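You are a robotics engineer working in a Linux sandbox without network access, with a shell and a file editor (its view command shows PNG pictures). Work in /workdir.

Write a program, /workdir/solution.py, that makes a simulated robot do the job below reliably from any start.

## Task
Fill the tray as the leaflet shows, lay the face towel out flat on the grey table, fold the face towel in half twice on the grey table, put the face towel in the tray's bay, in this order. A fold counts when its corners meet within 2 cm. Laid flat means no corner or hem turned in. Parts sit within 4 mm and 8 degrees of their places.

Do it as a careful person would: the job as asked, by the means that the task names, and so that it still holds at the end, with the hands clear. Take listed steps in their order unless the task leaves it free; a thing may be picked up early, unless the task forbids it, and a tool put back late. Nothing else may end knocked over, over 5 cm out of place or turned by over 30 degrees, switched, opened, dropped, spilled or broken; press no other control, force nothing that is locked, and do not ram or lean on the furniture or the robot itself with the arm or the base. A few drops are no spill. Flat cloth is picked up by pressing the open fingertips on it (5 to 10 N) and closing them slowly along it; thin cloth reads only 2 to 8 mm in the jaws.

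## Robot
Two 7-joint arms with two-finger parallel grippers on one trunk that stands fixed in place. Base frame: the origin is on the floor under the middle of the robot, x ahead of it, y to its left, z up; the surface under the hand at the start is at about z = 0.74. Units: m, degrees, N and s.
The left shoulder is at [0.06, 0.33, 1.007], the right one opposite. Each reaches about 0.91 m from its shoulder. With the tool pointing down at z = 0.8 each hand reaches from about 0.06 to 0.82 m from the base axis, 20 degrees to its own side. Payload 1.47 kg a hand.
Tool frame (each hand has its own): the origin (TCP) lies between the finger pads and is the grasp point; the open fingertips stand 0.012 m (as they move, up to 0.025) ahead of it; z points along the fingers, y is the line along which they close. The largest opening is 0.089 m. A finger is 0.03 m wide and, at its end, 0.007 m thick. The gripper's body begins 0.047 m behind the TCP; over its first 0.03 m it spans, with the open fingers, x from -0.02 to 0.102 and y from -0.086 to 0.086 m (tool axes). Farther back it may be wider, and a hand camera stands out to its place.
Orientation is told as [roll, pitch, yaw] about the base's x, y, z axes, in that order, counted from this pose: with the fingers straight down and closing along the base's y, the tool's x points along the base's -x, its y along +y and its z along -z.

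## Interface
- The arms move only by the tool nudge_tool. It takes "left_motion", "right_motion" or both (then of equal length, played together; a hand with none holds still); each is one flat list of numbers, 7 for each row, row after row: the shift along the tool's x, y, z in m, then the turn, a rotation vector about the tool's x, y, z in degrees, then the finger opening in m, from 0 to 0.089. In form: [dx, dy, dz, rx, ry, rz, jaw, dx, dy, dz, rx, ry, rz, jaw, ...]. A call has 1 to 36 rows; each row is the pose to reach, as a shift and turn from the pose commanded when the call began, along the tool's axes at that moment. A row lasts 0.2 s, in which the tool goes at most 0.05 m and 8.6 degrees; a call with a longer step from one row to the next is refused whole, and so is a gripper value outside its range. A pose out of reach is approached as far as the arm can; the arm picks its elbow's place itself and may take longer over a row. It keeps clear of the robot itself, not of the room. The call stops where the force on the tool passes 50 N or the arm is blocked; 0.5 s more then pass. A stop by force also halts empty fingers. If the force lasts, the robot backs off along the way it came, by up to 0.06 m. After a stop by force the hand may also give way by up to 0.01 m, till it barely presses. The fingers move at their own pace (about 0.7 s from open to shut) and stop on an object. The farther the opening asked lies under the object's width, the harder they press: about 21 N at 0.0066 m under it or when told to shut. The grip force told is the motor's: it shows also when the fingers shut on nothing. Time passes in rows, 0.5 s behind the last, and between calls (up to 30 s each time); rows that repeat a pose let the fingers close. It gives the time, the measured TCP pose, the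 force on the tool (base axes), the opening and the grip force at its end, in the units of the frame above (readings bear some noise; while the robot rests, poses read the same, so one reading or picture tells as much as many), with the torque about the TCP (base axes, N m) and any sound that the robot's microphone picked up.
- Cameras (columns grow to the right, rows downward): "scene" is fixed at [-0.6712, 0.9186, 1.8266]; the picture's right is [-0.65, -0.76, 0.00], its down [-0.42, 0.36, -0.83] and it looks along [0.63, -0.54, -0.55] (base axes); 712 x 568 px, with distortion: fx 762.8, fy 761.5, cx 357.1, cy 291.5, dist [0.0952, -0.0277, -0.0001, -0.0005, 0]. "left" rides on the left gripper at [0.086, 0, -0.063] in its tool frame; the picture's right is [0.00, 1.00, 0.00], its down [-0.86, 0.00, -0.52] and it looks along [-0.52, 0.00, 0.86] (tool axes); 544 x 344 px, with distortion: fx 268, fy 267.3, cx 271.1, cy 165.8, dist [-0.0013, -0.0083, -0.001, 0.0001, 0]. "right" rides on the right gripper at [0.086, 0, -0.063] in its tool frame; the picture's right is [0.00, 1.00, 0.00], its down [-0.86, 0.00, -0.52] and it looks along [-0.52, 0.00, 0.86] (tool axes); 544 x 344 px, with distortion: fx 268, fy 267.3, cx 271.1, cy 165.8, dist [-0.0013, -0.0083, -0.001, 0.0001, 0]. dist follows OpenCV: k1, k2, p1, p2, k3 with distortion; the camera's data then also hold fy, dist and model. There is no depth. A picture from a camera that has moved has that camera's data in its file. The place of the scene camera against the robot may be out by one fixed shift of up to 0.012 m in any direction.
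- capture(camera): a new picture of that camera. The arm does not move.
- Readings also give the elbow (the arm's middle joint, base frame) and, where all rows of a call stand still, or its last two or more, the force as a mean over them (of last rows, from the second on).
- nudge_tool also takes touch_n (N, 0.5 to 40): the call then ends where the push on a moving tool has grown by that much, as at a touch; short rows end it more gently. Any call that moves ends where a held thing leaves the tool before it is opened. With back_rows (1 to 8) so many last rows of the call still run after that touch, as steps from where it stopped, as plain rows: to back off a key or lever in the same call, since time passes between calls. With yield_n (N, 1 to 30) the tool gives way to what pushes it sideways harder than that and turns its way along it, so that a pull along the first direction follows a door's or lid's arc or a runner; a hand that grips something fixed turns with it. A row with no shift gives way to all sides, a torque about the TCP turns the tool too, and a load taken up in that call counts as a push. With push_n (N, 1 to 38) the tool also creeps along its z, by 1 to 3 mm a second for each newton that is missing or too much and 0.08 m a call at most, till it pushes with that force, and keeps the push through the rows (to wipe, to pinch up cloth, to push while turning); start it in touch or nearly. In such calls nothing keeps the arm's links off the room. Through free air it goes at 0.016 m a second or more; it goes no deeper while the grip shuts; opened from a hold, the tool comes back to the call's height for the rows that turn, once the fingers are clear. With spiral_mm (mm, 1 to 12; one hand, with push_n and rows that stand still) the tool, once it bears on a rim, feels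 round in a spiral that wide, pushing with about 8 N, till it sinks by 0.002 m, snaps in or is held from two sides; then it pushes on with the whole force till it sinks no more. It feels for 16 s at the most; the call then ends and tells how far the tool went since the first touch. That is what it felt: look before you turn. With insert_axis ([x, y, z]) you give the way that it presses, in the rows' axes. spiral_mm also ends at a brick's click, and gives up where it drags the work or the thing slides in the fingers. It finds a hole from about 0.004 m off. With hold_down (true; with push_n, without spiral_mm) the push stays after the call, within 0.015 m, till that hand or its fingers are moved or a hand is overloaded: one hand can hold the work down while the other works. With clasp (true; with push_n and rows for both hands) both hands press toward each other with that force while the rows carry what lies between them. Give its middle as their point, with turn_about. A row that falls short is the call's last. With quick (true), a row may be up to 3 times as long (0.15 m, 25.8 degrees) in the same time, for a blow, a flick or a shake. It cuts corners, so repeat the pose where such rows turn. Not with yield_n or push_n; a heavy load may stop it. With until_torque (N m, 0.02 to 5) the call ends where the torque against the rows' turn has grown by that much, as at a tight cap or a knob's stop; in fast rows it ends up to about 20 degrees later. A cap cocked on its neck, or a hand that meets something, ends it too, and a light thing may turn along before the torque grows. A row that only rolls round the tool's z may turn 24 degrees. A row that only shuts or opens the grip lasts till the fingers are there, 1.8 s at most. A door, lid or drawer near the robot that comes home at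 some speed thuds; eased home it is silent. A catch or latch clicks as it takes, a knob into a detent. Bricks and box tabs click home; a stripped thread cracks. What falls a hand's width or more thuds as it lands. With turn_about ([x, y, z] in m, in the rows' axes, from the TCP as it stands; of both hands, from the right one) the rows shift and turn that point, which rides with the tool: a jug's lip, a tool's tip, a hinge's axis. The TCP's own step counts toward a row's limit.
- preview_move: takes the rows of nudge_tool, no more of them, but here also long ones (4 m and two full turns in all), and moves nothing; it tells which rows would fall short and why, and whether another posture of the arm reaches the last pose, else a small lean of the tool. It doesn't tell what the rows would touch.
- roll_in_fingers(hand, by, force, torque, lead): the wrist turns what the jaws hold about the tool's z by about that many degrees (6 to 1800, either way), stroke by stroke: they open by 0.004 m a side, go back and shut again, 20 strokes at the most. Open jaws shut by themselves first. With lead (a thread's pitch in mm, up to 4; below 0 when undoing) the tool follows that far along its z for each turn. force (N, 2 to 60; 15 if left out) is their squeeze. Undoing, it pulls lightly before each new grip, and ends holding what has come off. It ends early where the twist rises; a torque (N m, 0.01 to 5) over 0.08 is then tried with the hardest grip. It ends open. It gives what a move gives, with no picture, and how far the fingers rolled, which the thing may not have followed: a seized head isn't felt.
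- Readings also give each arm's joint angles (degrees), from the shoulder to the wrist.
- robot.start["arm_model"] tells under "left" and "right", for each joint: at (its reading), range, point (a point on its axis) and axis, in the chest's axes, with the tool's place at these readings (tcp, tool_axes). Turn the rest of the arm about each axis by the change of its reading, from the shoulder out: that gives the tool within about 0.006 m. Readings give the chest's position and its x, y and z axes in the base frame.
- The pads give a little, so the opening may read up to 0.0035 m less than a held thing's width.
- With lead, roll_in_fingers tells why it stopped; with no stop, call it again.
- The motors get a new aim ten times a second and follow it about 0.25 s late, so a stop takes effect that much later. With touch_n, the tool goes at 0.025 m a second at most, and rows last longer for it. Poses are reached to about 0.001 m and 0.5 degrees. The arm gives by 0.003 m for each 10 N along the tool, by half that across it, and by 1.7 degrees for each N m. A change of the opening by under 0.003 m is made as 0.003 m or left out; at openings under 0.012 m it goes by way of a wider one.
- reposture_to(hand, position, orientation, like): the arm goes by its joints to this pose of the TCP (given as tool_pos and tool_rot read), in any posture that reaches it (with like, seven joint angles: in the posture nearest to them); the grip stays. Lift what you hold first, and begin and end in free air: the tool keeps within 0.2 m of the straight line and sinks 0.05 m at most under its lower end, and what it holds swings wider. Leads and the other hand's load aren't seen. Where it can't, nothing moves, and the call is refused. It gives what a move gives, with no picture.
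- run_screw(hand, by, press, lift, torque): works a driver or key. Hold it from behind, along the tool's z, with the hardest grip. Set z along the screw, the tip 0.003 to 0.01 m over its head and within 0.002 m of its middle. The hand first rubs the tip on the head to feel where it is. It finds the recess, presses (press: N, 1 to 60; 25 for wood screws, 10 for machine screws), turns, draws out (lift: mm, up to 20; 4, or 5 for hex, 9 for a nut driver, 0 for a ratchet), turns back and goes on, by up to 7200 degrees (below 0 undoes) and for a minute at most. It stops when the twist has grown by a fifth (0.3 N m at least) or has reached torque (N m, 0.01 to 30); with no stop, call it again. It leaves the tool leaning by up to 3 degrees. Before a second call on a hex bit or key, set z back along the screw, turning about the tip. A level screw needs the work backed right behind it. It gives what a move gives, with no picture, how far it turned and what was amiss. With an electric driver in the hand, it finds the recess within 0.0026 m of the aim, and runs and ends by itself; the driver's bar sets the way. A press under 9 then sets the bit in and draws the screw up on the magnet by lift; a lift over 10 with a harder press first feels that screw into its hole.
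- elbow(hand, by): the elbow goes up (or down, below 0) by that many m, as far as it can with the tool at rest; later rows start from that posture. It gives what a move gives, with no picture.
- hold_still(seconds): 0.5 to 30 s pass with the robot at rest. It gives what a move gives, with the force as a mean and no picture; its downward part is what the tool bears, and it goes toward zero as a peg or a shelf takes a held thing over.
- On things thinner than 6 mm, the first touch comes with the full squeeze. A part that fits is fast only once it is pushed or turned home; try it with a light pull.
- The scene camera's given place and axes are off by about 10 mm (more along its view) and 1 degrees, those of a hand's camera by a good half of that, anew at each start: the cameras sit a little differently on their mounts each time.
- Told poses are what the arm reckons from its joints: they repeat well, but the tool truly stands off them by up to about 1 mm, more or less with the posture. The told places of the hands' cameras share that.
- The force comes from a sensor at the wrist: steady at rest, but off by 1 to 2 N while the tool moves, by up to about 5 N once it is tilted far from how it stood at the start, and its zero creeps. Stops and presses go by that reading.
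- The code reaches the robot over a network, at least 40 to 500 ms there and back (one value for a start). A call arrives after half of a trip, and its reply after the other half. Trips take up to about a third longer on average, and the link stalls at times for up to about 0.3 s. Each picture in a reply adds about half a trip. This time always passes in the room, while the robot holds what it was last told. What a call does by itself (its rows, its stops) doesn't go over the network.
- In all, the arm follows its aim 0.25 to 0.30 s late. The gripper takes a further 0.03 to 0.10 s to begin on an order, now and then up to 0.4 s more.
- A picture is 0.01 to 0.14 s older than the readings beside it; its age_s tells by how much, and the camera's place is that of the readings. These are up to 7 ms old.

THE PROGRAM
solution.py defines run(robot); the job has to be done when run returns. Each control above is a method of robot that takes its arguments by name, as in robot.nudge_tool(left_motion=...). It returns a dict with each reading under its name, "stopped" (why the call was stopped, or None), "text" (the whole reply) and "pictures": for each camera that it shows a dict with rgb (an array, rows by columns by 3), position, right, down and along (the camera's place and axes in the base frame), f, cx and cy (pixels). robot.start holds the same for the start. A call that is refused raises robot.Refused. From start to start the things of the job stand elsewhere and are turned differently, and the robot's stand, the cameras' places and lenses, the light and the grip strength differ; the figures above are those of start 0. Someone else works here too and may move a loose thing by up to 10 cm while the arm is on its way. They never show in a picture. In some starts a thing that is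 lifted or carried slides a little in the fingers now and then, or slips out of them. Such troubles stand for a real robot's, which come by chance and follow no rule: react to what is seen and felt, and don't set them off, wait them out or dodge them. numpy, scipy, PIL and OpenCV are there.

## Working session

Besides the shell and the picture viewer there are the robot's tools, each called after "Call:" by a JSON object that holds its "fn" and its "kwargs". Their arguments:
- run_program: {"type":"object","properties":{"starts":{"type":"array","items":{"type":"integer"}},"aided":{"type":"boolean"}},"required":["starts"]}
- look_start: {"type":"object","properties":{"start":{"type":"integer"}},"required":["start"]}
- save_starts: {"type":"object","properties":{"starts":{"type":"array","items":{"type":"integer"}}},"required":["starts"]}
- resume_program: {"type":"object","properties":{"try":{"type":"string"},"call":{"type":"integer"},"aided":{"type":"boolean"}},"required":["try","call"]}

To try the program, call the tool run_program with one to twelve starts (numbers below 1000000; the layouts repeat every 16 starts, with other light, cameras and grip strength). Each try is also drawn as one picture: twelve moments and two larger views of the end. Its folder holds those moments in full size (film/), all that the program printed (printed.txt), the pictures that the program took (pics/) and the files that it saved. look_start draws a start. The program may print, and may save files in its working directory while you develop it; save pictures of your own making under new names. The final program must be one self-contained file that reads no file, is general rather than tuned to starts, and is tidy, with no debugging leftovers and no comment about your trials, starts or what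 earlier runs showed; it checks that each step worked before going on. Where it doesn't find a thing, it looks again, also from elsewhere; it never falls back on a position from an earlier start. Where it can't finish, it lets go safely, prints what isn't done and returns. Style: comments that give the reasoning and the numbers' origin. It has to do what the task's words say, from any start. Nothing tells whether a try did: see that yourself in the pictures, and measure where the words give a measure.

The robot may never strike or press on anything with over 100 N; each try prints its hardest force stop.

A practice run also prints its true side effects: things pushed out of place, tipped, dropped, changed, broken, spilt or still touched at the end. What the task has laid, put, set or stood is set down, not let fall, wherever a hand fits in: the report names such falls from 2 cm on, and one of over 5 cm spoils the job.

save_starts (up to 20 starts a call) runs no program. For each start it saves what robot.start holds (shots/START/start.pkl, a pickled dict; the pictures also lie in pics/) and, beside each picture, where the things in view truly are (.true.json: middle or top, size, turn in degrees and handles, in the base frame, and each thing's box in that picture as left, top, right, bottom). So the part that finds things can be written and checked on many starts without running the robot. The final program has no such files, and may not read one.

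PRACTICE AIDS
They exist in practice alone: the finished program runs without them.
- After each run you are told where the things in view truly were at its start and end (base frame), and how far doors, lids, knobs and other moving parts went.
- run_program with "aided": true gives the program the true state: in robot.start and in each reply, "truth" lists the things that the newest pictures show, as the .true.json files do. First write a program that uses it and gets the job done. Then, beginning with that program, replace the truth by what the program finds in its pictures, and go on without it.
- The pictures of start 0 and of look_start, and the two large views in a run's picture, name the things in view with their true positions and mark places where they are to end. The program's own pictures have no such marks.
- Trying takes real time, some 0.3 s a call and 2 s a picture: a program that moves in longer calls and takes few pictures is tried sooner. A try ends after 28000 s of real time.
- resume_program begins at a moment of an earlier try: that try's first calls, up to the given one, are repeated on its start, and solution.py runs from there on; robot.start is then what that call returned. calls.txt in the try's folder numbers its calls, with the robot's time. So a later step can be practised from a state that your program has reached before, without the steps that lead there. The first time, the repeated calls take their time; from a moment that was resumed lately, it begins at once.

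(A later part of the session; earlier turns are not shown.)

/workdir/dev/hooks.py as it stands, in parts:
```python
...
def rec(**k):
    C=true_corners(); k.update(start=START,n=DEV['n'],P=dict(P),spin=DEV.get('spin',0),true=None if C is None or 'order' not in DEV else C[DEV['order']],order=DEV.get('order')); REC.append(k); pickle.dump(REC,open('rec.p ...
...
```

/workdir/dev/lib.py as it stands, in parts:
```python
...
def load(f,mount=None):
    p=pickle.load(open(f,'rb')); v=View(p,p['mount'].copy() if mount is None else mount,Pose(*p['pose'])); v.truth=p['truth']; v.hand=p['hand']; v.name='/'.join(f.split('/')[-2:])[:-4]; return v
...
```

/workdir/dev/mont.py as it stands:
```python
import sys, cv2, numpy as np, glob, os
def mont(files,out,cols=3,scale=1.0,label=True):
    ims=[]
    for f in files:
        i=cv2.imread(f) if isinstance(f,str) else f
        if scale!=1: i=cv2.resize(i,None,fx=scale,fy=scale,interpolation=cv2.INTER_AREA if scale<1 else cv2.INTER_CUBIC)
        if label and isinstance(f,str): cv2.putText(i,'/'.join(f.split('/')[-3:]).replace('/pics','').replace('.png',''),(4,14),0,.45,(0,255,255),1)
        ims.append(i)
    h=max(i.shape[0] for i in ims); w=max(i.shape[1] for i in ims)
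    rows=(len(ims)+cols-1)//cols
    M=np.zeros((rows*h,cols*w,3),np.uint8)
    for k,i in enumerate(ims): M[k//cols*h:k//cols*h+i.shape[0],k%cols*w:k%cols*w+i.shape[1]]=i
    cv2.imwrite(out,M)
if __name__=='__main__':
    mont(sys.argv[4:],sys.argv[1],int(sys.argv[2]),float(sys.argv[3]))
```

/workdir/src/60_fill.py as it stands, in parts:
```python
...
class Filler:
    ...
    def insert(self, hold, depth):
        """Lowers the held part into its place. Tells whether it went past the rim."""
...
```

Call:
{"fn": "run_program", "kwargs": {"starts": [15,28,46,50,70,89,111,124,135,145,163,180], "aided": true}}

```text
start 15: the program ran to its end; ended at 691 s after 269 calls; force stops 0; side effects: none; picture: runs/029_start15/film.png
truly, at the start (base frame, m): small soap dish middle [0.478, -0.232, 0.751], turned -169.0 degrees; bath foam bottle middle [0.737, -0.329, 0.782], turned 107.0 degrees; lip balm stick middle [0.7, -0.274, 0.771], turned -161.0 degrees; body oil bottle middle [0.734, -0.127, 0.776], turned 38.0 degrees; foot soak jar middle [0.697, -0.428, 0.766], turned -167.0 degrees; round guest soap middle [0.54, -0.308, 0.751], turned -91.0 degrees; face towel middle [0.601, 0.304, 0.758], its own corners [[0.56, 0.377, 0.743], [0.485, 0.288, 0.743], [0.735, 0.198, 0.743], [0.623, 0.429, 0.744]], 42% lying open; grey table top [0.72, 0.159, 0.74], turned 90.0 degrees; tray's bay top [0.511, -0.066, 0.746], turned 90.0 degrees; guest tray middle [0.545, -0.066, 0.751], turned -90.0 degrees; ball roller middle [0.52, -1.005, 0.758], turned -90.0 degrees
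truly, at the end (base frame, m): small soap dish middle [0.478, -0.232, 0.751], turned -169.0 degrees; bath foam bottle middle [0.737, -0.329, 0.782], turned 107.0 degrees; lip balm stick middle [0.7, -0.274, 0.771], turned -161.0 degrees; body oil bottle middle [0.734, -0.127, 0.776], turned 38.0 degrees; foot soak jar middle [0.697, -0.428, 0.766], turned -167.0 degrees; round guest soap middle [0.54, -0.308, 0.751], turned -91.0 degrees; face towel middle [0.545, 0.267, 0.743], its own corners [[0.398, 0.121, 0.743], [0.396, 0.41, 0.743], [0.693, 0.419, 0.748], [0.693, 0.121, 0.743]], 100% lying open; grey table top [0.72, 0.159, 0.74], turned 90.0 degrees; tray's bay top [0.511, -0.066, 0.746], turned 90.0 degrees; guest tray middle [0.545, -0.066, 0.751], turned -90.0 degrees

start 28: the program ran to its end; ended at 644 s after 254 calls; force stops 0; side effects: none; picture: runs/029_start28/film.png
truly, at the start (base frame, m): small soap dish middle [0.449, -0.489, 0.751], turned -14.0 degrees; bath foam bottle middle [0.477, -0.58, 0.782], turned 180.0 degrees; lip balm stick middle [0.389, -0.558, 0.771], turned 37.0 degrees; body oil bottle middle [0.37, -0.476, 0.776], turned 45.0 degrees; foot soak jar middle [0.682, -0.385, 0.766], turned -78.0 degrees; round guest soap middle [0.62, -0.423, 0.751], turned 89.0 degrees; face towel middle [0.507, 0.048, 0.759], its own corners [[0.474, 0.109, 0.743], [0.386, 0.036, 0.743], [0.632, -0.03, 0.743], [0.571, 0.157, 0.745]], 38% lying open; grey table top [0.62, -0.041, 0.74], turned 90.0 degrees; tray's bay top [0.411, -0.267, 0.746], turned 90.0 degrees; guest tray middle [0.445, -0.266, 0.751], turned -90.0 degrees; leaflet middle [0.788, -0.074, 0.873], turned -81.0 degrees
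truly, at the end (base frame, m): small soap dish middle [0.449, -0.489, 0.751], turned -14.0 degrees; bath foam bottle middle [0.477, -0.58, 0.782], turned 180.0 degrees; lip balm stick middle [0.389, -0.558, 0.771], turned 37.0 degrees; body oil bottle middle [0.37, -0.476, 0.776], turned 45.0 degrees; foot soak jar middle [0.682, -0.385, 0.766], turned -78.0 degrees; round guest soap middle [0.62, -0.423, 0.751], turned 89.0 degrees; face towel middle [0.438, 0.105, 0.75], its own corners [[0.318, 0.165, 0.743], [0.442, -0.085, 0.762], [0.474, 0.183, 0.754], [0.438, 0.279, 0.749]], 51% lying open; grey table top [0.62, -0.041, 0.74], turned 90.0 degrees; tray's bay top [0.411, -0.267, 0.746], turned 90.0 degrees; guest tray middle [0.445, -0.267, 0.751], turned -90.0 degrees; leaflet middle [0.788, -0.074, 0.873], turned -81.0 degrees

start 46: the program ran to its end; ended at 548 s after 229 calls; force stops 0; side effects: none; picture: runs/029_start46/film.png
truly, at the start (base frame, m): small soap dish middle [0.513, -0.412, 0.751], turned 6.0 degrees; bath foam bottle middle [0.419, -0.378, 0.782], turned -71.0 degrees; lip balm stick middle [0.78, -0.339, 0.771], turned -55.0 degrees; body oil bottle middle [0.438, -0.324, 0.776], turned 159.0 degrees; foot soak jar middle [0.412, -0.434, 0.766], turned -180.0 degrees; round guest soap middle [0.663, -0.281, 0.751], turned 115.0 degrees; face towel middle [0.491, 0.204, 0.76], its own corners [[0.464, 0.231, 0.743], [0.383, 0.168, 0.743], [0.622, 0.105, 0.743], [0.488, 0.297, 0.754]], 42% lying open; grey table top [0.62, 0.059, 0.74], turned 90.0 degrees; tray's bay top [0.411, -0.167, 0.746], turned 90.0 degrees; guest tray middle [0.445, -0.166, 0.751], turned -90.0 degrees; leaflet middle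 [0.75, 0.045, 0.873], turned -92.0 degrees
truly, at the end (base frame, m): small soap dish middle [0.513, -0.412, 0.751], turned 6.0 degrees; bath foam bottle middle [0.419, -0.378, 0.782], turned -71.0 degrees; lip balm stick middle [0.78, -0.339, 0.771], turned -55.0 degrees; body oil bottle middle [0.438, -0.324, 0.776], turned 159.0 degrees; foot soak jar middle [0.412, -0.434, 0.766], turned -180.0 degrees; round guest soap middle [0.663, -0.281, 0.751], turned 115.0 degrees; face towel middle [0.376, -0.174, 0.764], its own corners [[0.454, -0.247, 0.751], [0.442, -0.239, 0.772], [0.435, -0.17, 0.774], [0.405, -0.187, 0.748]], 25% lying open; grey table top [0.62, 0.059, 0.74], turned 90.0 degrees; tray's bay top [0.411, -0.167, 0.746], turned 90.0 degrees; guest tray middle [0.445, -0.166, 0.751], turned -90.0 degrees; leaflet middle [0.75, 0.045, 0.873], turned -92.0 degrees

start 50: the program ran to its end; ended at 739 s after 284 calls; force stops 0; side effects: none; picture: runs/029_start50/film.png
truly, at the start (base frame, m): small soap dish middle [0.514, -0.401, 0.751], turned 129.0 degrees; bath foam bottle middle [0.452, -0.537, 0.782], turned -12.0 degrees; lip balm stick middle [0.512, -0.47, 0.771], turned 152.0 degrees; body oil bottle middle [0.387, -0.453, 0.776], turned 102.0 degrees; foot soak jar middle [0.742, -0.279, 0.766], turned -107.0 degrees; round guest soap middle [0.381, -0.379, 0.751], turned -74.0 degrees; face towel middle [0.498, 0.092, 0.761], its own corners [[0.476, 0.124, 0.743], [0.392, 0.055, 0.743], [0.601, -0.023, 0.743], [0.494, 0.173, 0.786]], 35% lying open; grey table top [0.67, 0.009, 0.74], turned 90.0 degrees; tray's bay top [0.461, -0.216, 0.746], turned 90.0 degrees; guest tray middle [0.495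, -0.216, 0.751], turned -90.0 degrees; leaflet middle [0.803, 0.013, 0.873], turned -96.0 degrees
truly, at the end (base frame, m): small soap dish middle [0.514, -0.401, 0.751], turned 129.0 degrees; bath foam bottle middle [0.452, -0.537, 0.782], turned -12.0 degrees; lip balm stick middle [0.512, -0.47, 0.771], turned 152.0 degrees; body oil bottle middle [0.387, -0.453, 0.776], turned 102.0 degrees; foot soak jar middle [0.742, -0.279, 0.766], turned -107.0 degrees; round guest soap middle [0.381, -0.379, 0.751], turned -74.0 degrees; face towel middle [0.476, -0.217, 0.765], its own corners [[0.491, -0.116, 0.761], [0.489, -0.18, 0.754], [0.487, -0.18, 0.749], [0.494, -0.165, 0.749]], 28% lying open; grey table top [0.67, 0.009, 0.74], turned 90.0 degrees; tray's bay top [0.461, -0.216, 0.746], turned 90.0 degrees; guest tray middle [0.495, -0.216, 0.751], turned -90.0 degrees; leaflet middle [0.803, 0.013, 0.873], turned -96.0 degrees

start 70: the program ran to its end; ended at 643 s after 265 calls; force stops 0; side effects: none; picture: runs/029_start70/film.png
truly, at the start (base frame, m): small soap dish middle [0.75, -0.361, 0.751], turned -162.0 degrees; bath foam bottle middle [0.88, -0.253, 0.782], turned 1.0 degrees; lip balm stick middle [0.53, -0.309, 0.771], turned -5.0 degrees; body oil bottle middle [0.587, -0.323, 0.776], turned -175.0 degrees; foot soak jar middle [0.646, -0.356, 0.766], turned 121.0 degrees; round guest soap middle [0.709, -0.251, 0.751], turned 60.0 degrees; face towel middle [0.633, 0.264, 0.757], its own corners [[0.599, 0.331, 0.743], [0.51, 0.251, 0.743], [0.748, 0.189, 0.743], [0.751, 0.354, 0.745]], 41% lying open; grey table top [0.77, 0.159, 0.74], turned 90.0 degrees; tray's bay top [0.561, -0.066, 0.746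], turned 90.0 degrees; guest tray middle [0.595, -0.066, 0.751], turned -90.0 degrees
truly, at the end (base frame, m): bath foam bottle middle [0.88, -0.253, 0.782], turned 1.0 degrees; lip balm stick middle [0.53, -0.309, 0.771], turned -5.0 degrees; body oil bottle middle [0.587, -0.323, 0.776], turned -175.0 degrees; face towel middle [0.611, 0.24, 0.756], its own corners [[0.599, 0.108, 0.743], [0.541, 0.2, 0.743], [0.763, 0.364, 0.743], [0.579, 0.16, 0.744]], 31% lying open; grey table top [0.77, 0.159, 0.74], turned 90.0 degrees; tray's bay top [0.561, -0.067, 0.746], turned 90.0 degrees; guest tray middle [0.595, -0.066, 0.751], turned -90.0 degrees; leaflet middle [0.902, 0.139, 0.873], turned -89.0 degrees

start 89: the program ran to its end; ended at 661 s after 228 calls; force stops 0; side effects: none; picture: runs/029_start89/film.png
truly, at the start (base frame, m): small soap dish middle [0.433, -0.368, 0.751], turned -77.0 degrees; bath foam bottle middle [0.602, -0.513, 0.782], turned -50.0 degrees; lip balm stick middle [0.594, -0.439, 0.771], turned -164.0 degrees; body oil bottle middle [0.72, -0.326, 0.776], turned -107.0 degrees; foot soak jar middle [0.854, -0.282, 0.766], turned 84.0 degrees; round guest soap middle [0.81, -0.409, 0.751], turned -161.0 degrees; face towel middle [0.631, 0.222, 0.758], its own corners [[0.612, 0.272, 0.743], [0.517, 0.215, 0.743], [0.751, 0.135, 0.753], [0.672, 0.331, 0.747]], 38% lying open; grey table top [0.72, 0.059, 0.74], turned 90.0 degrees; tray's bay top [0.511, -0.166, 0.746], turned 90.0 degrees
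truly, at the end (base frame, m): small soap dish middle [0.433, -0.368, 0.751], turned -77.0 degrees; bath foam bottle middle [0.602, -0.513, 0.782], turned -50.0 degrees; lip balm stick middle [0.594, -0.439, 0.771], turned -164.0 degrees; body oil bottle middle [0.72, -0.326, 0.776], turned -107.0 degrees; foot soak jar middle [0.854, -0.282, 0.766], turned 84.0 degrees; round guest soap middle [0.81, -0.409, 0.751], turned -161.0 degrees; face towel middle [0.545, 0.154, 0.744], its own corners [[0.652, -0.006, 0.743], [0.646, 0.291, 0.744], [0.41, 0.311, 0.745], [0.392, 0.023, 0.748]], 92% lying open; grey table top [0.72, 0.059, 0.74], turned 90.0 degrees; tray's bay top [0.511, -0.166, 0.746], turned 90.0 degrees; guest tray middle [0.545, -0.166, 0.751], turned -90.0 degrees

start 111: the program ran to its end; ended at 608 s after 261 calls; force stops 0; side effects: none; picture: runs/029_start111/film.png
truly, at the start (base frame, m): small soap dish middle [0.478, -0.232, 0.751], turned -169.0 degrees; bath foam bottle middle [0.737, -0.329, 0.782], turned 107.0 degrees; lip balm stick middle [0.7, -0.274, 0.771], turned -161.0 degrees; body oil bottle middle [0.734, -0.127, 0.776], turned 38.0 degrees; foot soak jar middle [0.697, -0.428, 0.766], turned -167.0 degrees; round guest soap middle [0.54, -0.308, 0.751], turned -91.0 degrees; face towel middle [0.601, 0.304, 0.758], its own corners [[0.56, 0.377, 0.743], [0.485, 0.288, 0.743], [0.735, 0.198, 0.743], [0.623, 0.429, 0.744]], 42% lying open; grey table top [0.72, 0.159, 0.74], turned 90.0 degrees; tray's bay top [0.511, -0.066, 0.746], turned 90.0 degrees; ball roller middle [0.52, -1.005, 0.758], turned -90.0 degrees; guest tray middle [0.545, -0.066, 0.751], turned -90.0 degrees
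truly, at the end (base frame, m): small soap dish middle [0.478, -0.232, 0.751], turned -169.0 degrees; bath foam bottle middle [0.737, -0.329, 0.782], turned 107.0 degrees; lip balm stick middle [0.7, -0.274, 0.771], turned -161.0 degrees; body oil bottle middle [0.734, -0.127, 0.776], turned 38.0 degrees; foot soak jar middle [0.697, -0.428, 0.766], turned -167.0 degrees; round guest soap middle [0.54, -0.308, 0.751], turned -91.0 degrees; face towel middle [0.48, -0.075, 0.759], its own corners [[0.544, -0.003, 0.749], [0.537, -0.018, 0.774], [0.542, -0.003, 0.764], [0.552, 0.005, 0.76]], 27% lying open; grey table top [0.72, 0.159, 0.74], turned 90.0 degrees; tray's bay top [0.511, -0.066, 0.746], turned 90.0 degrees; guest tray middle [0.545, -0.066, 0.751], turned -90.0 degrees

start 124: the program ran to its end; ended at 653 s after 280 calls; force stops 0; side effects: none; picture: runs/029_start124/film.png
truly, at the start (base frame, m): small soap dish middle [0.449, -0.489, 0.751], turned -14.0 degrees; bath foam bottle middle [0.477, -0.58, 0.782], turned 180.0 degrees; lip balm stick middle [0.389, -0.558, 0.771], turned 37.0 degrees; body oil bottle middle [0.37, -0.476, 0.776], turned 45.0 degrees; foot soak jar middle [0.682, -0.385, 0.766], turned -78.0 degrees; round guest soap middle [0.62, -0.423, 0.751], turned 89.0 degrees; face towel middle [0.507, 0.048, 0.759], its own corners [[0.474, 0.109, 0.743], [0.386, 0.036, 0.743], [0.632, -0.03, 0.743], [0.571, 0.157, 0.745]], 38% lying open; grey table top [0.62, -0.041, 0.74], turned 90.0 degrees; tray's bay top [0.411, -0.267, 0.746], turned 90.0 degrees; leaflet middle [0.788, -0.074, 0.873], turned -81.0 degrees; guest tray middle [0.445, -0.266, 0.751], turned -90.0 degrees
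truly, at the end (base frame, m): small soap dish middle [0.449, -0.489, 0.751], turned -14.0 degrees; bath foam bottle middle [0.477, -0.58, 0.782], turned 180.0 degrees; lip balm stick middle [0.389, -0.558, 0.771], turned 37.0 degrees; body oil bottle middle [0.37, -0.476, 0.776], turned 45.0 degrees; foot soak jar middle [0.682, -0.385, 0.766], turned -78.0 degrees; round guest soap middle [0.62, -0.423, 0.751], turned 89.0 degrees; face towel middle [0.44, 0.089, 0.75], its own corners [[0.383, 0.131, 0.745], [0.442, -0.101, 0.748], [0.528, 0.096, 0.744], [0.439, 0.248, 0.744]], 53% lying open; grey table top [0.62, -0.041, 0.74], turned 90.0 degrees; tray's bay top [0.411, -0.267, 0.746], turned 90.0 degrees; guest tray middle [0.445, -0.266, 0.751], turned -90.0 degrees; leaflet middle [0.788, -0.074, 0.873], turned -81.0 degrees

start 135: the program ran to its end; ended at 682 s after 246 calls; force stops 0; side effects: none; picture: runs/029_start135/film.png
truly, at the start (base frame, m): small soap dish middle [0.424, -0.503, 0.751], turned -169.0 degrees; bath foam bottle middle [0.48, -0.323, 0.782], turned -130.0 degrees; lip balm stick middle [0.423, -0.39, 0.771], turned -169.0 degrees; body oil bottle middle [0.723, -0.313, 0.776], turned -108.0 degrees; foot soak jar middle [0.69, -0.395, 0.766], turned 2.0 degrees; round guest soap middle [0.596, -0.454, 0.751], turned 25.0 degrees; face towel middle [0.612, 0.215, 0.758], its own corners [[0.515, 0.24, 0.743], [0.516, 0.151, 0.743], [0.772, 0.202, 0.743], [0.574, 0.317, 0.748]], 38% lying open; grey table top [0.72, 0.059, 0.74], turned 90.0 degrees; tray's bay top [0.511, -0.166, 0.746], turned 90.0 degrees; guest tray middle [0.545, -0.166, 0.751], turned -90.0 degrees
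truly, at the end (base frame, m): small soap dish middle [0.424, -0.503, 0.751], turned -169.0 degrees; bath foam bottle middle [0.48, -0.323, 0.782], turned -130.0 degrees; lip balm stick middle [0.423, -0.39, 0.771], turned -169.0 degrees; body oil bottle middle [0.723, -0.313, 0.776], turned -108.0 degrees; foot soak jar middle [0.69, -0.395, 0.766], turned 2.0 degrees; round guest soap middle [0.596, -0.454, 0.751], turned 25.0 degrees; face towel middle [0.538, 0.211, 0.752], its own corners [[0.634, 0.283, 0.743], [0.514, 0.374, 0.749], [0.638, 0.262, 0.747], [0.544, 0.014, 0.768]], 44% lying open; grey table top [0.72, 0.059, 0.74], turned 90.0 degrees; tray's bay top [0.436, -0.068, 0.746], turned 133.0 degrees; guest tray middle [0.461, -0.045, 0.751], turned -47.0 degrees; leaflet middle [0.918, -0.001, 0.873], turned -81.0 degrees

start 145: the program ran to its end; ended at 673 s after 272 calls; force stops 0; side effects: none; picture: runs/029_start145/film.png
truly, at the start (base frame, m): small soap dish middle [0.73, -0.233, 0.751], turned 152.0 degrees; bath foam bottle middle [0.642, -0.333, 0.782], turned -134.0 degrees; lip balm stick middle [0.431, -0.398, 0.771], turned -15.0 degrees; body oil bottle middle [0.346, -0.281, 0.776], turned -133.0 degrees; foot soak jar middle [0.454, -0.317, 0.766], turned -40.0 degrees; round guest soap middle [0.371, -0.397, 0.751], turned 55.0 degrees; face towel middle [0.505, 0.151, 0.761], its own corners [[0.489, 0.205, 0.743], [0.401, 0.146, 0.743], [0.629, 0.029, 0.753], [0.518, 0.242, 0.783]], 31% lying open; grey table top [0.62, 0.109, 0.74], turned 90.0 degrees; tray's bay top [0.411, -0.117, 0.746], turned 90.0 degrees; guest tray middle [0.445, -0.116, 0.751], turned -90.0 degrees; leaflet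 middle [0.806, 0.139, 0.873], turned -97.0 degrees
truly, at the end (base frame, m): small soap dish middle [0.73, -0.233, 0.751], turned 152.0 degrees; bath foam bottle middle [0.642, -0.333, 0.782], turned -134.0 degrees; lip balm stick middle [0.431, -0.398, 0.771], turned -15.0 degrees; body oil bottle middle [0.346, -0.281, 0.776], turned -133.0 degrees; foot soak jar middle [0.454, -0.317, 0.766], turned -40.0 degrees; round guest soap middle [0.371, -0.397, 0.751], turned 55.0 degrees; face towel middle [0.453, 0.238, 0.752], its own corners [[0.547, 0.308, 0.75], [0.46, 0.366, 0.744], [0.387, 0.307, 0.743], [0.433, 0.053, 0.762]], 51% lying open; grey table top [0.62, 0.109, 0.74], turned 90.0 degrees; tray's bay top [0.411, -0.116, 0.746], turned 90.0 degrees; guest tray middle [0.445, -0.116, 0.751], turned -90.0 degrees; leaflet middle [0.806, 0.139, 0.873], turned -97.0 degrees

start 163: the program ran to its end; ended at 686 s after 273 calls; force stops 0; side effects: none; picture: runs/029_start163/film.png
truly, at the start (base frame, m): small soap dish middle [0.587, -0.301, 0.751], turned -178.0 degrees; bath foam bottle middle [0.421, -0.366, 0.782], turned -103.0 degrees; lip balm stick middle [0.506, -0.355, 0.771], turned -40.0 degrees; body oil bottle middle [0.549, -0.449, 0.776], turned -22.0 degrees; foot soak jar middle [0.459, -0.302, 0.766], turned -82.0 degrees; round guest soap middle [0.642, -0.393, 0.751], turned 115.0 degrees; face towel middle [0.582, 0.253, 0.758], its own corners [[0.542, 0.292, 0.743], [0.472, 0.217, 0.743], [0.719, 0.157, 0.743], [0.587, 0.359, 0.747]], 43% lying open; grey table top [0.67, 0.109, 0.74], turned 90.0 degrees; tray's bay top [0.461, -0.116, 0.746], turned 90.0 degrees; guest tray middle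 [0.495, -0.116, 0.751], turned -90.0 degrees
truly, at the end (base frame, m): small soap dish middle [0.587, -0.301, 0.751], turned -178.0 degrees; bath foam bottle middle [0.421, -0.366, 0.782], turned -103.0 degrees; lip balm stick middle [0.506, -0.355, 0.771], turned -40.0 degrees; body oil bottle middle [0.549, -0.449, 0.776], turned -22.0 degrees; foot soak jar middle [0.459, -0.302, 0.766], turned -82.0 degrees; round guest soap middle [0.642, -0.393, 0.751], turned 115.0 degrees; face towel middle [0.486, 0.314, 0.746], its own corners [[0.552, 0.467, 0.743], [0.483, 0.416, 0.748], [0.412, 0.132, 0.772], [0.656, 0.225, 0.743]], 74% lying open; grey table top [0.67, 0.109, 0.74], turned 90.0 degrees; tray's bay top [0.461, -0.117, 0.746], turned 90.0 degrees; guest tray middle [0.495, -0.116, 0.751], turned -90.0 degrees

start 180: the program ran to its end; ended at 681 s after 284 calls; force stops 0; side effects: none; picture: runs/029_start180/film.png
truly, at the start (base frame, m): small soap dish middle [0.347, -0.463, 0.751], turned -158.0 degrees; bath foam bottle middle [0.471, -0.324, 0.782], turned 50.0 degrees; lip balm stick middle [0.635, -0.459, 0.771], turned -105.0 degrees; body oil bottle middle [0.744, -0.301, 0.776], turned 115.0 degrees; foot soak jar middle [0.396, -0.385, 0.766], turned -176.0 degrees; round guest soap middle [0.582, -0.417, 0.751], turned 75.0 degrees; face towel middle [0.489, 0.144, 0.758], its own corners [[0.453, 0.208, 0.743], [0.371, 0.123, 0.743], [0.61, 0.029, 0.743], [0.518, 0.266, 0.745]], 43% lying open; grey table top [0.62, 0.059, 0.74], turned 90.0 degrees; tray's bay top [0.411, -0.167, 0.746], turned 90.0 degrees; guest tray middle [0.445, -0.166, 0.751], turned -90.0 degrees
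truly, at the end (base frame, m): small soap dish middle [0.347, -0.463, 0.751], turned -158.0 degrees; bath foam bottle middle [0.471, -0.324, 0.782], turned 50.0 degrees; lip balm stick middle [0.635, -0.459, 0.771], turned -105.0 degrees; body oil bottle middle [0.744, -0.301, 0.776], turned 115.0 degrees; foot soak jar middle [0.396, -0.385, 0.766], turned -176.0 degrees; round guest soap middle [0.582, -0.417, 0.751], turned 75.0 degrees; face towel middle [0.378, -0.161, 0.76], its own corners [[0.46, -0.225, 0.763], [0.447, -0.227, 0.756], [0.436, -0.235, 0.751], [0.447, -0.231, 0.774]], 25% lying open; tray's bay top [0.411, -0.167, 0.746], turned 90.0 degrees; guest tray middle [0.445, -0.167, 0.751], turned -90.0 degrees; leaflet middle [0.783, 0.049, 0.873], turned -94.0 degrees
```

```bash
cd /workdir; for d in runs/029_start*; do echo $d; grep -h 'FOLD\|STOW\|FAIL\|UNFIN\|CYCLE\|ELBOW\|TEXT\|STOP\|REFUS' $d/log.txt | cut -d' ' -f2- | cut -c1-110; done
```

```text
runs/029_start111
162s] CYCLE 0 [2, 3, 0, 1] {'depth1': 0.032, 'side': 0}
197s] FOLD1 R [6, 14, 4] L [-11, 5, 17]
221s] FOLD2 L2 [-10, 4, 15] L3 [-1, -22, 15] L4 [-8, -21, 30] max 27
253s] STOW L2 [-18, 6, 4] L3 [-9, 9, 10] L4 [-11, 7, 26] max 19
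490s] CYCLE 1 [1, 2, 3, 0] {'M': 1, 'jaw1': 0.065, 'oblique': 0.6, 'side': 3, 'ex': 0.03}
526s] STOP stopped in row 8 (left hand): the arm was blocked (arm near the robot's body); the commanded pose i
527s] STOP stopped in row 1 (left hand): the arm was blocked (arm near the robot's body); the commanded pose i
539s] FOLD1 R [-10, -3, -3] L [-5, -1, -10]
541s] TEXT left hand out of reach, approached as far as the arm can: row 6 (row 6: joint 6, 7 at its end (1 is
574s] FOLD2 L2 [5, 0, 11] L3 [0, -10, 16] L4 [-9, -18, 27] max 22
608s] STOW L2 [7, 9, 11] L3 [-2, 0, 15] L4 [-6, -15, 25] max 27
runs/029_start124
277s] STOP stopped in row 16 (left hand): the held thing left the tool; the commanded pose is now the measured
354s] CYCLE 0 [0, 3, 2, 1] {'M': 1, 'jaw1': 0.065, 'oblique': 0.6, 'side': 3, 'ex': 0.03}
394s] FOLD1 R [-8, -3, -16] L [-4, -8, -7]
397s] TEXT left hand out of reach, approached as far as the arm can: row 8 (row 8: joint 3, 5 at its end (1 is
398s] TEXT left hand out of reach, approached as far as the arm can: row 5 (row 5: joint 3, 5 at its end (1 is
428s] FOLD2 L2 [4, 9, 8] L3 [-1, 4, 13] L4 [-11, -8, 26] max 22
460s] STOW L2 [0, 18, -2] L3 [-51, -2, -9] L4 [-36, -6, -9] max 54
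573s] TEXT right hand out of reach, approached as far as the arm can: row 21 (row 21: joint 6, 7 at its end (1
574s] TEXT right hand out of reach, approached as far as the arm can: row 4 (row 4: joint 6, 7 at its end (1 i
575s] TEXT right hand out of reach, approached as far as the arm can: row 1 (row 1: joint 6, 7 at its end (1 i
620s] TEXT right hand out of reach, approached as far as the arm can: row 2 (row 2: joint 6 at its end (1 is a
653s] UNFINISHED time cap
runs/029_start135
185s] CYCLE 0 [3, 2, 1, 0] {'side': 0, 'ex': 0.055, 'at3': 0.65}
228s] FOLD1 R [-4, 7, 17] L [-5, 4, 4]
263s] FOLD2 L2 [-5, 3, 4] L3 [0, -11, 12] L4 [-3, -13, 22] max 16
299s] STOW L2 [-6, 12, 1] L3 [-11, 3, 11] L4 [-2, -15, 18] max 28
650s] STOP stopped in row 6 (right hand): the held thing left the tool; the commanded pose is now the measured
682s] UNFINISHED time cap
runs/029_start145
239s] CYCLE 0 [2, 1, 0, 3] {'M': 1, 'side': 0}
277s] FOLD1 R [-32, 3, -3] L [-35, -3, 0]
304s] FOLD2 L2 [34, 6, 0] L3 [34, -19, 7] L4 [20, -44, 45] max 51
338s] STOW L2 [30, 50, 0] L3 [40, 29, 9] L4 [30, 32, 42] max 58
565s] REFUSED reposture_to it found no way there; nothing moved
672s] UNFINISHED time cap
runs/029_start15
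226s] CYCLE 0 [2, 3, 0, 1] {'side': 0}
270s] FOLD1 R [8, 17, 6] L [-16, 12, 11]
294s] FOLD2 L2 [-17, 11, 9] L3 [3, -22, 11] L4 [-6, -16, 24] max 38
325s] STOW L2 [2, 13, 3] L3 [18, -2, 10] L4 [15, 2, 21] max 22
411s] STOP stopped in row 7 (left hand): the held thing left the tool; the commanded pose is now the measured 
421s] TEXT right hand out of reach, approached as far as the arm can: row 15 (row 15: the arm is stretched; sh
691s] UNFINISHED time cap
runs/029_start163
323s] CYCLE 0 [2, 1, 0, 3] {'depth1': 0.032, 'side': 3, 'ex': 0.03}
366s] FOLD1 R [-5, 15, 17] L [-25, 4, 17]
390s] FOLD2 L2 [-23, 3, 14] L3 [-1, -18, 8] L4 [-2, -19, 19] max 30
423s] STOW L2 [-5, 16, 23] L3 [33, -1, 10] L4 [35, -5, 22] max 44
531s] STOP stopped in row 14 (right hand): the held thing left the tool; the commanded pose is now the measure
686s] UNFINISHED time cap
runs/029_start180
109s] STOP stopped in row 13 (left hand): the held thing left the tool; the commanded pose is now the measured
361s] CYCLE 0 [2, 1, 0, 3] {'M': 1, 'jaw1': 0.065, 'oblique': 0.6, 'side': 0, 'ex': 0.055, 'at3': 0.65}
391s] TEXT left hand out of reach, approached as far as the arm can: row 3 (row 3: the arm would meet the robo
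406s] FOLD1 R [-28, -6, -8] L [-44, -41, -1]
434s] FOLD2 L2 [41, 44, 1] L3 [37, 20, 19] L4 [98, -173, 5] max 224
466s] STOW L2 [13, 85, 17] L3 [19, 71, 24] L4 [52, -140, 26] max 228
584s] CYCLE 1 [0, 3, 2, 1] {'side': 0}
619s] FOLD1 R [-4, 7, 6] L [-11, -2, 15]
649s] FOLD2 L2 [-5, -1, 10] L3 [-4, -4, 15] L4 [2, -8, 23] max 9
681s] STOW L2 [-9, 10, 5] L3 [-12, 23, 12] L4 [-5, 11, 23] max 26
runs/029_start28
289s] CYCLE 0 [2, 3, 0, 1] {'M': 1, 'side': 3, 'ex': 0.03}
330s] FOLD1 R [-17, 3, -4] L [-10, -3, 0]
334s] TEXT left hand out of reach, approached as far as the arm can: row 8 (row 8: joint 6 at its end (1 is at
336s] TEXT left hand out of reach, approached as far as the arm can: row 2 (row 2: the arm is stretched; short
372s] FOLD2 L2 [11, 3, 1] L3 [5, 2, 12] L4 [-6, -10, 22] max 21
410s] STOW L2 [20, 8, 0] L3 [21, 4, 8] L4 [16, -13, 18] max 21
538s] TEXT right hand out of reach, approached as far as the arm can: row 20 (row 20: joint 6, 7 at its end (1
540s] TEXT right hand out of reach, approached as far as the arm can: row 5 (row 5: joint 6, 7 at its end (1 i
541s] TEXT right hand out of reach, approached as far as the arm can: row 1 (row 1: joint 6, 7 at its end (1 i
598s] TEXT right hand out of reach, approached as far as the arm can: row 3 (row 3: joint 6 at its end (1 is a
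644s] UNFINISHED time cap
runs/029_start46
184s] CYCLE 0 [2, 3, 0, 1] {'depth1': 0.032, 'side': 0, 'ex': 0.055, 'at3': 0.65}
217s] FOLD1 R [-11, 16, 19] L [-22, 0, 9]
244s] FOLD2 L2 [-23, 1, 6] L3 [-6, -12, 6] L4 [-3, -6, 17] max 23
276s] STOW L2 [-16, -3, 6] L3 [-10, -13, 11] L4 [-10, -4, 19] max 16
327s] STOP stopped in row 2 (left hand): the arm was blocked (arm near the other arm); the commanded pose is n
432s] CYCLE 1 [2, 1, 0, 3] {'M': 1, 'jaw1': 0.065, 'oblique': 0.6, 'side': 0}
485s] FOLD1 R [-45, 1, 0] L [-52, -3, 0]
512s] FOLD2 L2 [52, 9, 1] L3 [56, -16, 13] L4 [4, -40, 38] max 68
547s] STOW L2 [52, 57, 3] L3 [46, 44, 24] L4 [-21, 27, 26] max 79
runs/029_start50
264s] CYCLE 0 [3, 2, 1, 0] {'M': 1, 'jaw1': 0.065, 'oblique': 0.6, 'side': 0}
304s] FOLD1 R [-11, -5, -14] L [-51, -34, -3]
307s] TEXT left hand out of reach, approached as far as the arm can: row 8 (row 8: joint 6 at its end (1 is at
308s] TEXT left hand out of reach, approached as far as the arm can: row 2 (row 2: joint 6 at its end (1 is at
345s] FOLD2 L2 [42, 44, 6] L3 [45, 20, 20] L4 [35, 11, 30] max 60
377s] STOW L2 [2, 37, 20] L3 [-2, 21, 27] L4 [-9, 6, 29] max 36
630s] CYCLE 1 [1, 2, 3, 0] {'side': 3, 'ex': 0.03}
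670s] FOLD1 R [-5, 9, 9] L [-8, 3, 11]
700s] FOLD2 L2 [-5, 3, 8] L3 [-9, -23, 13] L4 [6, -37, 23] max 41
739s] STOW L2 [-10, 48, 12] L3 [-3, -16, 5] L4 [-5, -16, 0] max 64
runs/029_start70
247s] CYCLE 0 [3, 2, 1, 0] {'side': 3, 'ex': 0.03}
276s] TEXT right hand out of reach, approached as far as the arm can: row 2 (row 2: the arm is stretched; shor
277s] LOW ELBOW right [0.287, -0.1659, 0.9069] [35.4, 99.5, 2.2, 19.6, -0.6, -5.7, -55.5]
277s] TEXT right hand out of reach, approached as far as the arm can: row 1 (row 1: the arm is stretched; shor
296s] FOLD1 R [-4, 1, 4] L [-9, -1, 3]
320s] FOLD2 L2 [-10, 0, 4] L3 [-4, -5, 9] L4 [3, -18, 17] max 22
357s] STOW L2 [-20, 17, 1] L3 [8, 16, 0] L4 [21, 2, 3] max 44
624s] STOP stopped in row 19 (left hand): the held thing left the tool; the commanded pose is now the measured
635s] TEXT right hand out of reach, approached as far as the arm can: row 10 (row 10: the arm is stretched; sh
643s] UNFINISHED time cap
runs/029_start89
661s] UNFINISHED time cap
```

```bash
cd /workdir && python3 - <<'E'
import pickle,glob,cv2,sys,numpy as np,re
sys.path.insert(0,'dev')
from mont import mont
ims=[]
for d in sorted(glob.glob('runs/029_start*')):
    try: R=pickle.load(open(d+'/rec.pkl','rb'))
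    except: continue
    for i,r in enumerate(R):
        if r['stage']=='end1':
            nr,fr,fl,nl=r['true']; a=R[i+1]['true']; mm=lambda v:np.round(v*1e3).astype(int).tolist()
            print(d[14:],r['P'].get('depth1'),'L held',mm(nl-r['tips'][0][0]),'after',mm(a[3]-r['tips'][0][0]),'tiperr',mm(r['tips'][0][0]-r['ends']['left']),'| R held',mm(nr-r['tips'][1][0]),'after',mm(a[0]-r['tips'][1][0]),'slid',mm(a[1]-R[i-1]['true'][1])[:2],mm(a[2]-R[i-1]['true'][2])[:2])
for d in sorted(glob.glob('runs/029_start*')):
    try: R=pickle.load(open(d+'/rec.pkl','rb'))
    except: continue
    for i,r in enumerate(R):
        if r['stage']=='end2':
            k3,k4,k1=(1,0,3) if r['P'].get('M') else (0,1,2); t=r['tips'][0][0]; a=R[i+1]['true']; mm=lambda v:np.round(v*1e3).astype(int).tolist()
            print(d[14:],r['P'].get('ex'),'M'*r['P'].get('M',0),'L3 held',mm(r['true'][k3]-t),'after',mm(a[k3]-t),'L4 held',mm(r['true'][k4]-t),'after',mm(a[k4]-t),'L1',mm(a[k1]-t)[:2])
            p=pickle.load(open(d+'/p%03d_left.pkl'%(r['n']+1),'rb')); im=p['rgb'][...,::-1].copy(); cv2.putText(im,d[14:],(5,20),0,.7,(0,255,255),2); ims.append(im)
mont([ims[i] for i in (0,3,5,6,8,10)],'tmp/m.png',3,1.0)
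E
```

```text
111 0.032 L held [-1, 10, 4] after [26, 13, 6] tiperr [0, 1, -1] | R held [-1, -2, 11] after [38, -7, -3] slid [15, 2] [15, 0]
135 None L held [-1, 14, 18] after [26, 12, -3] tiperr [-1, 0, -4] | R held [-1, -13, -1] after [27, -14, 10] slid [22, 2] [19, -3]
15 None L held [0, 12, 11] after [14, 19, 1] tiperr [0, -1, -2] | R held [-5, -5, 21] after [32, -5, -1] slid [16, 1] [17, -2]
163 0.032 L held [-1, 9, 5] after [24, 13, 9] tiperr [-2, 0, -4] | R held [-1, -10, 2] after [29, -8, 11] slid [15, 0] [24, -1]
180 None L held [-1, 8, -1] after [22, 7, 7] tiperr [0, 0, 0] | R held [0, -9, 17] after [27, -14, -2] slid [20, 2] [20, 0]
46 0.032 L held [0, 6, 12] after [17, 9, -2] tiperr [-1, 0, -1] | R held [-1, -8, 2] after [23, -9, 12] slid [19, 1] [18, 0]
50 None L held [1, 15, 8] after [19, 12, 1] tiperr [0, 0, -2] | R held [0, -7, 19] after [26, -11, 1] slid [22, 0] [12, -1]
70 None L held [-1, 12, 13] after [14, 8, -3] tiperr [0, 0, -1] | R held [-3, -11, -2] after [24, -16, 5] slid [20, 8] [9, 1]
111 None  L3 held [36, 13, 6] after [38, 22, -1] L4 held [23, -12, 6] after [31, 23, 14] L1 [39, 44]
111 0.03 M L3 held [19, 16, 16] after [20, 33, -1] L4 held [16, -4, 1] after [11, 25, 10] L1 [20, 43]
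124 0.03 M L3 held [19, 17, 17] after [24, 32, -2] L4 held [16, -8, 2] after [14, 20, 11] L1 [25, 28]
135 0.055  L3 held [45, 29, 3] after [47, 32, -3] L4 held [37, -9, 22] after [44, 30, 7] L1 [47, 43]
145 None M L3 held [33, 24, 13] after [35, 32, -11] L4 held [6, -1, 2] after [21, 7, 27] L1 [1, 51]
15 None  L3 held [39, 13, 4] after [40, 20, -6] L4 held [25, -9, 8] after [31, 26, 7] L1 [37, 42]
163 0.03  L3 held [28, 11, 8] after [27, 15, -9] L4 held [25, 7, 9] after [26, 14, 2] L1 [28, 33]
180 0.055 M L3 held [43, 26, 16] after [43, 33, 0] L4 held [102, -164, -14] after [104, -160, -14] L1 [6, 13]
180 None  L3 held [31, 25, 10] after [32, 32, 0] L4 held [36, -7, 8] after [38, 28, 8] L1 [36, 36]
28 0.03 M L3 held [16, 14, 13] after [22, 34, -5] L4 held [6, 1, 4] after [11, 22, 5] L1 [17, 32]
46 0.055  L3 held [45, 21, -4] after [47, 22, -11] L4 held [43, -14, 16] after [50, 28, 0] L1 [53, 34]
46 None M L3 held [34, 15, 17] after [34, 49, -4] L4 held [-9, 3, 4] after [-18, 25, 21] L1 [-22, 65]
50 None M L3 held [37, 23, 9] after [34, 50, 2] L4 held [18, 6, 8] after [24, 41, 12] L1 [-11, 30]
50 0.03  L3 held [20, 11, 8] after [13, 22, -4] L4 held [18, -1, -2] after [28, 8, 6] L1 [22, 45]
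70 0.03  L3 held [10, 13, 17] after [22, 38, -7] L4 held [18, -14, 16] after [29, 25, 1] L1 [26, 43]
```

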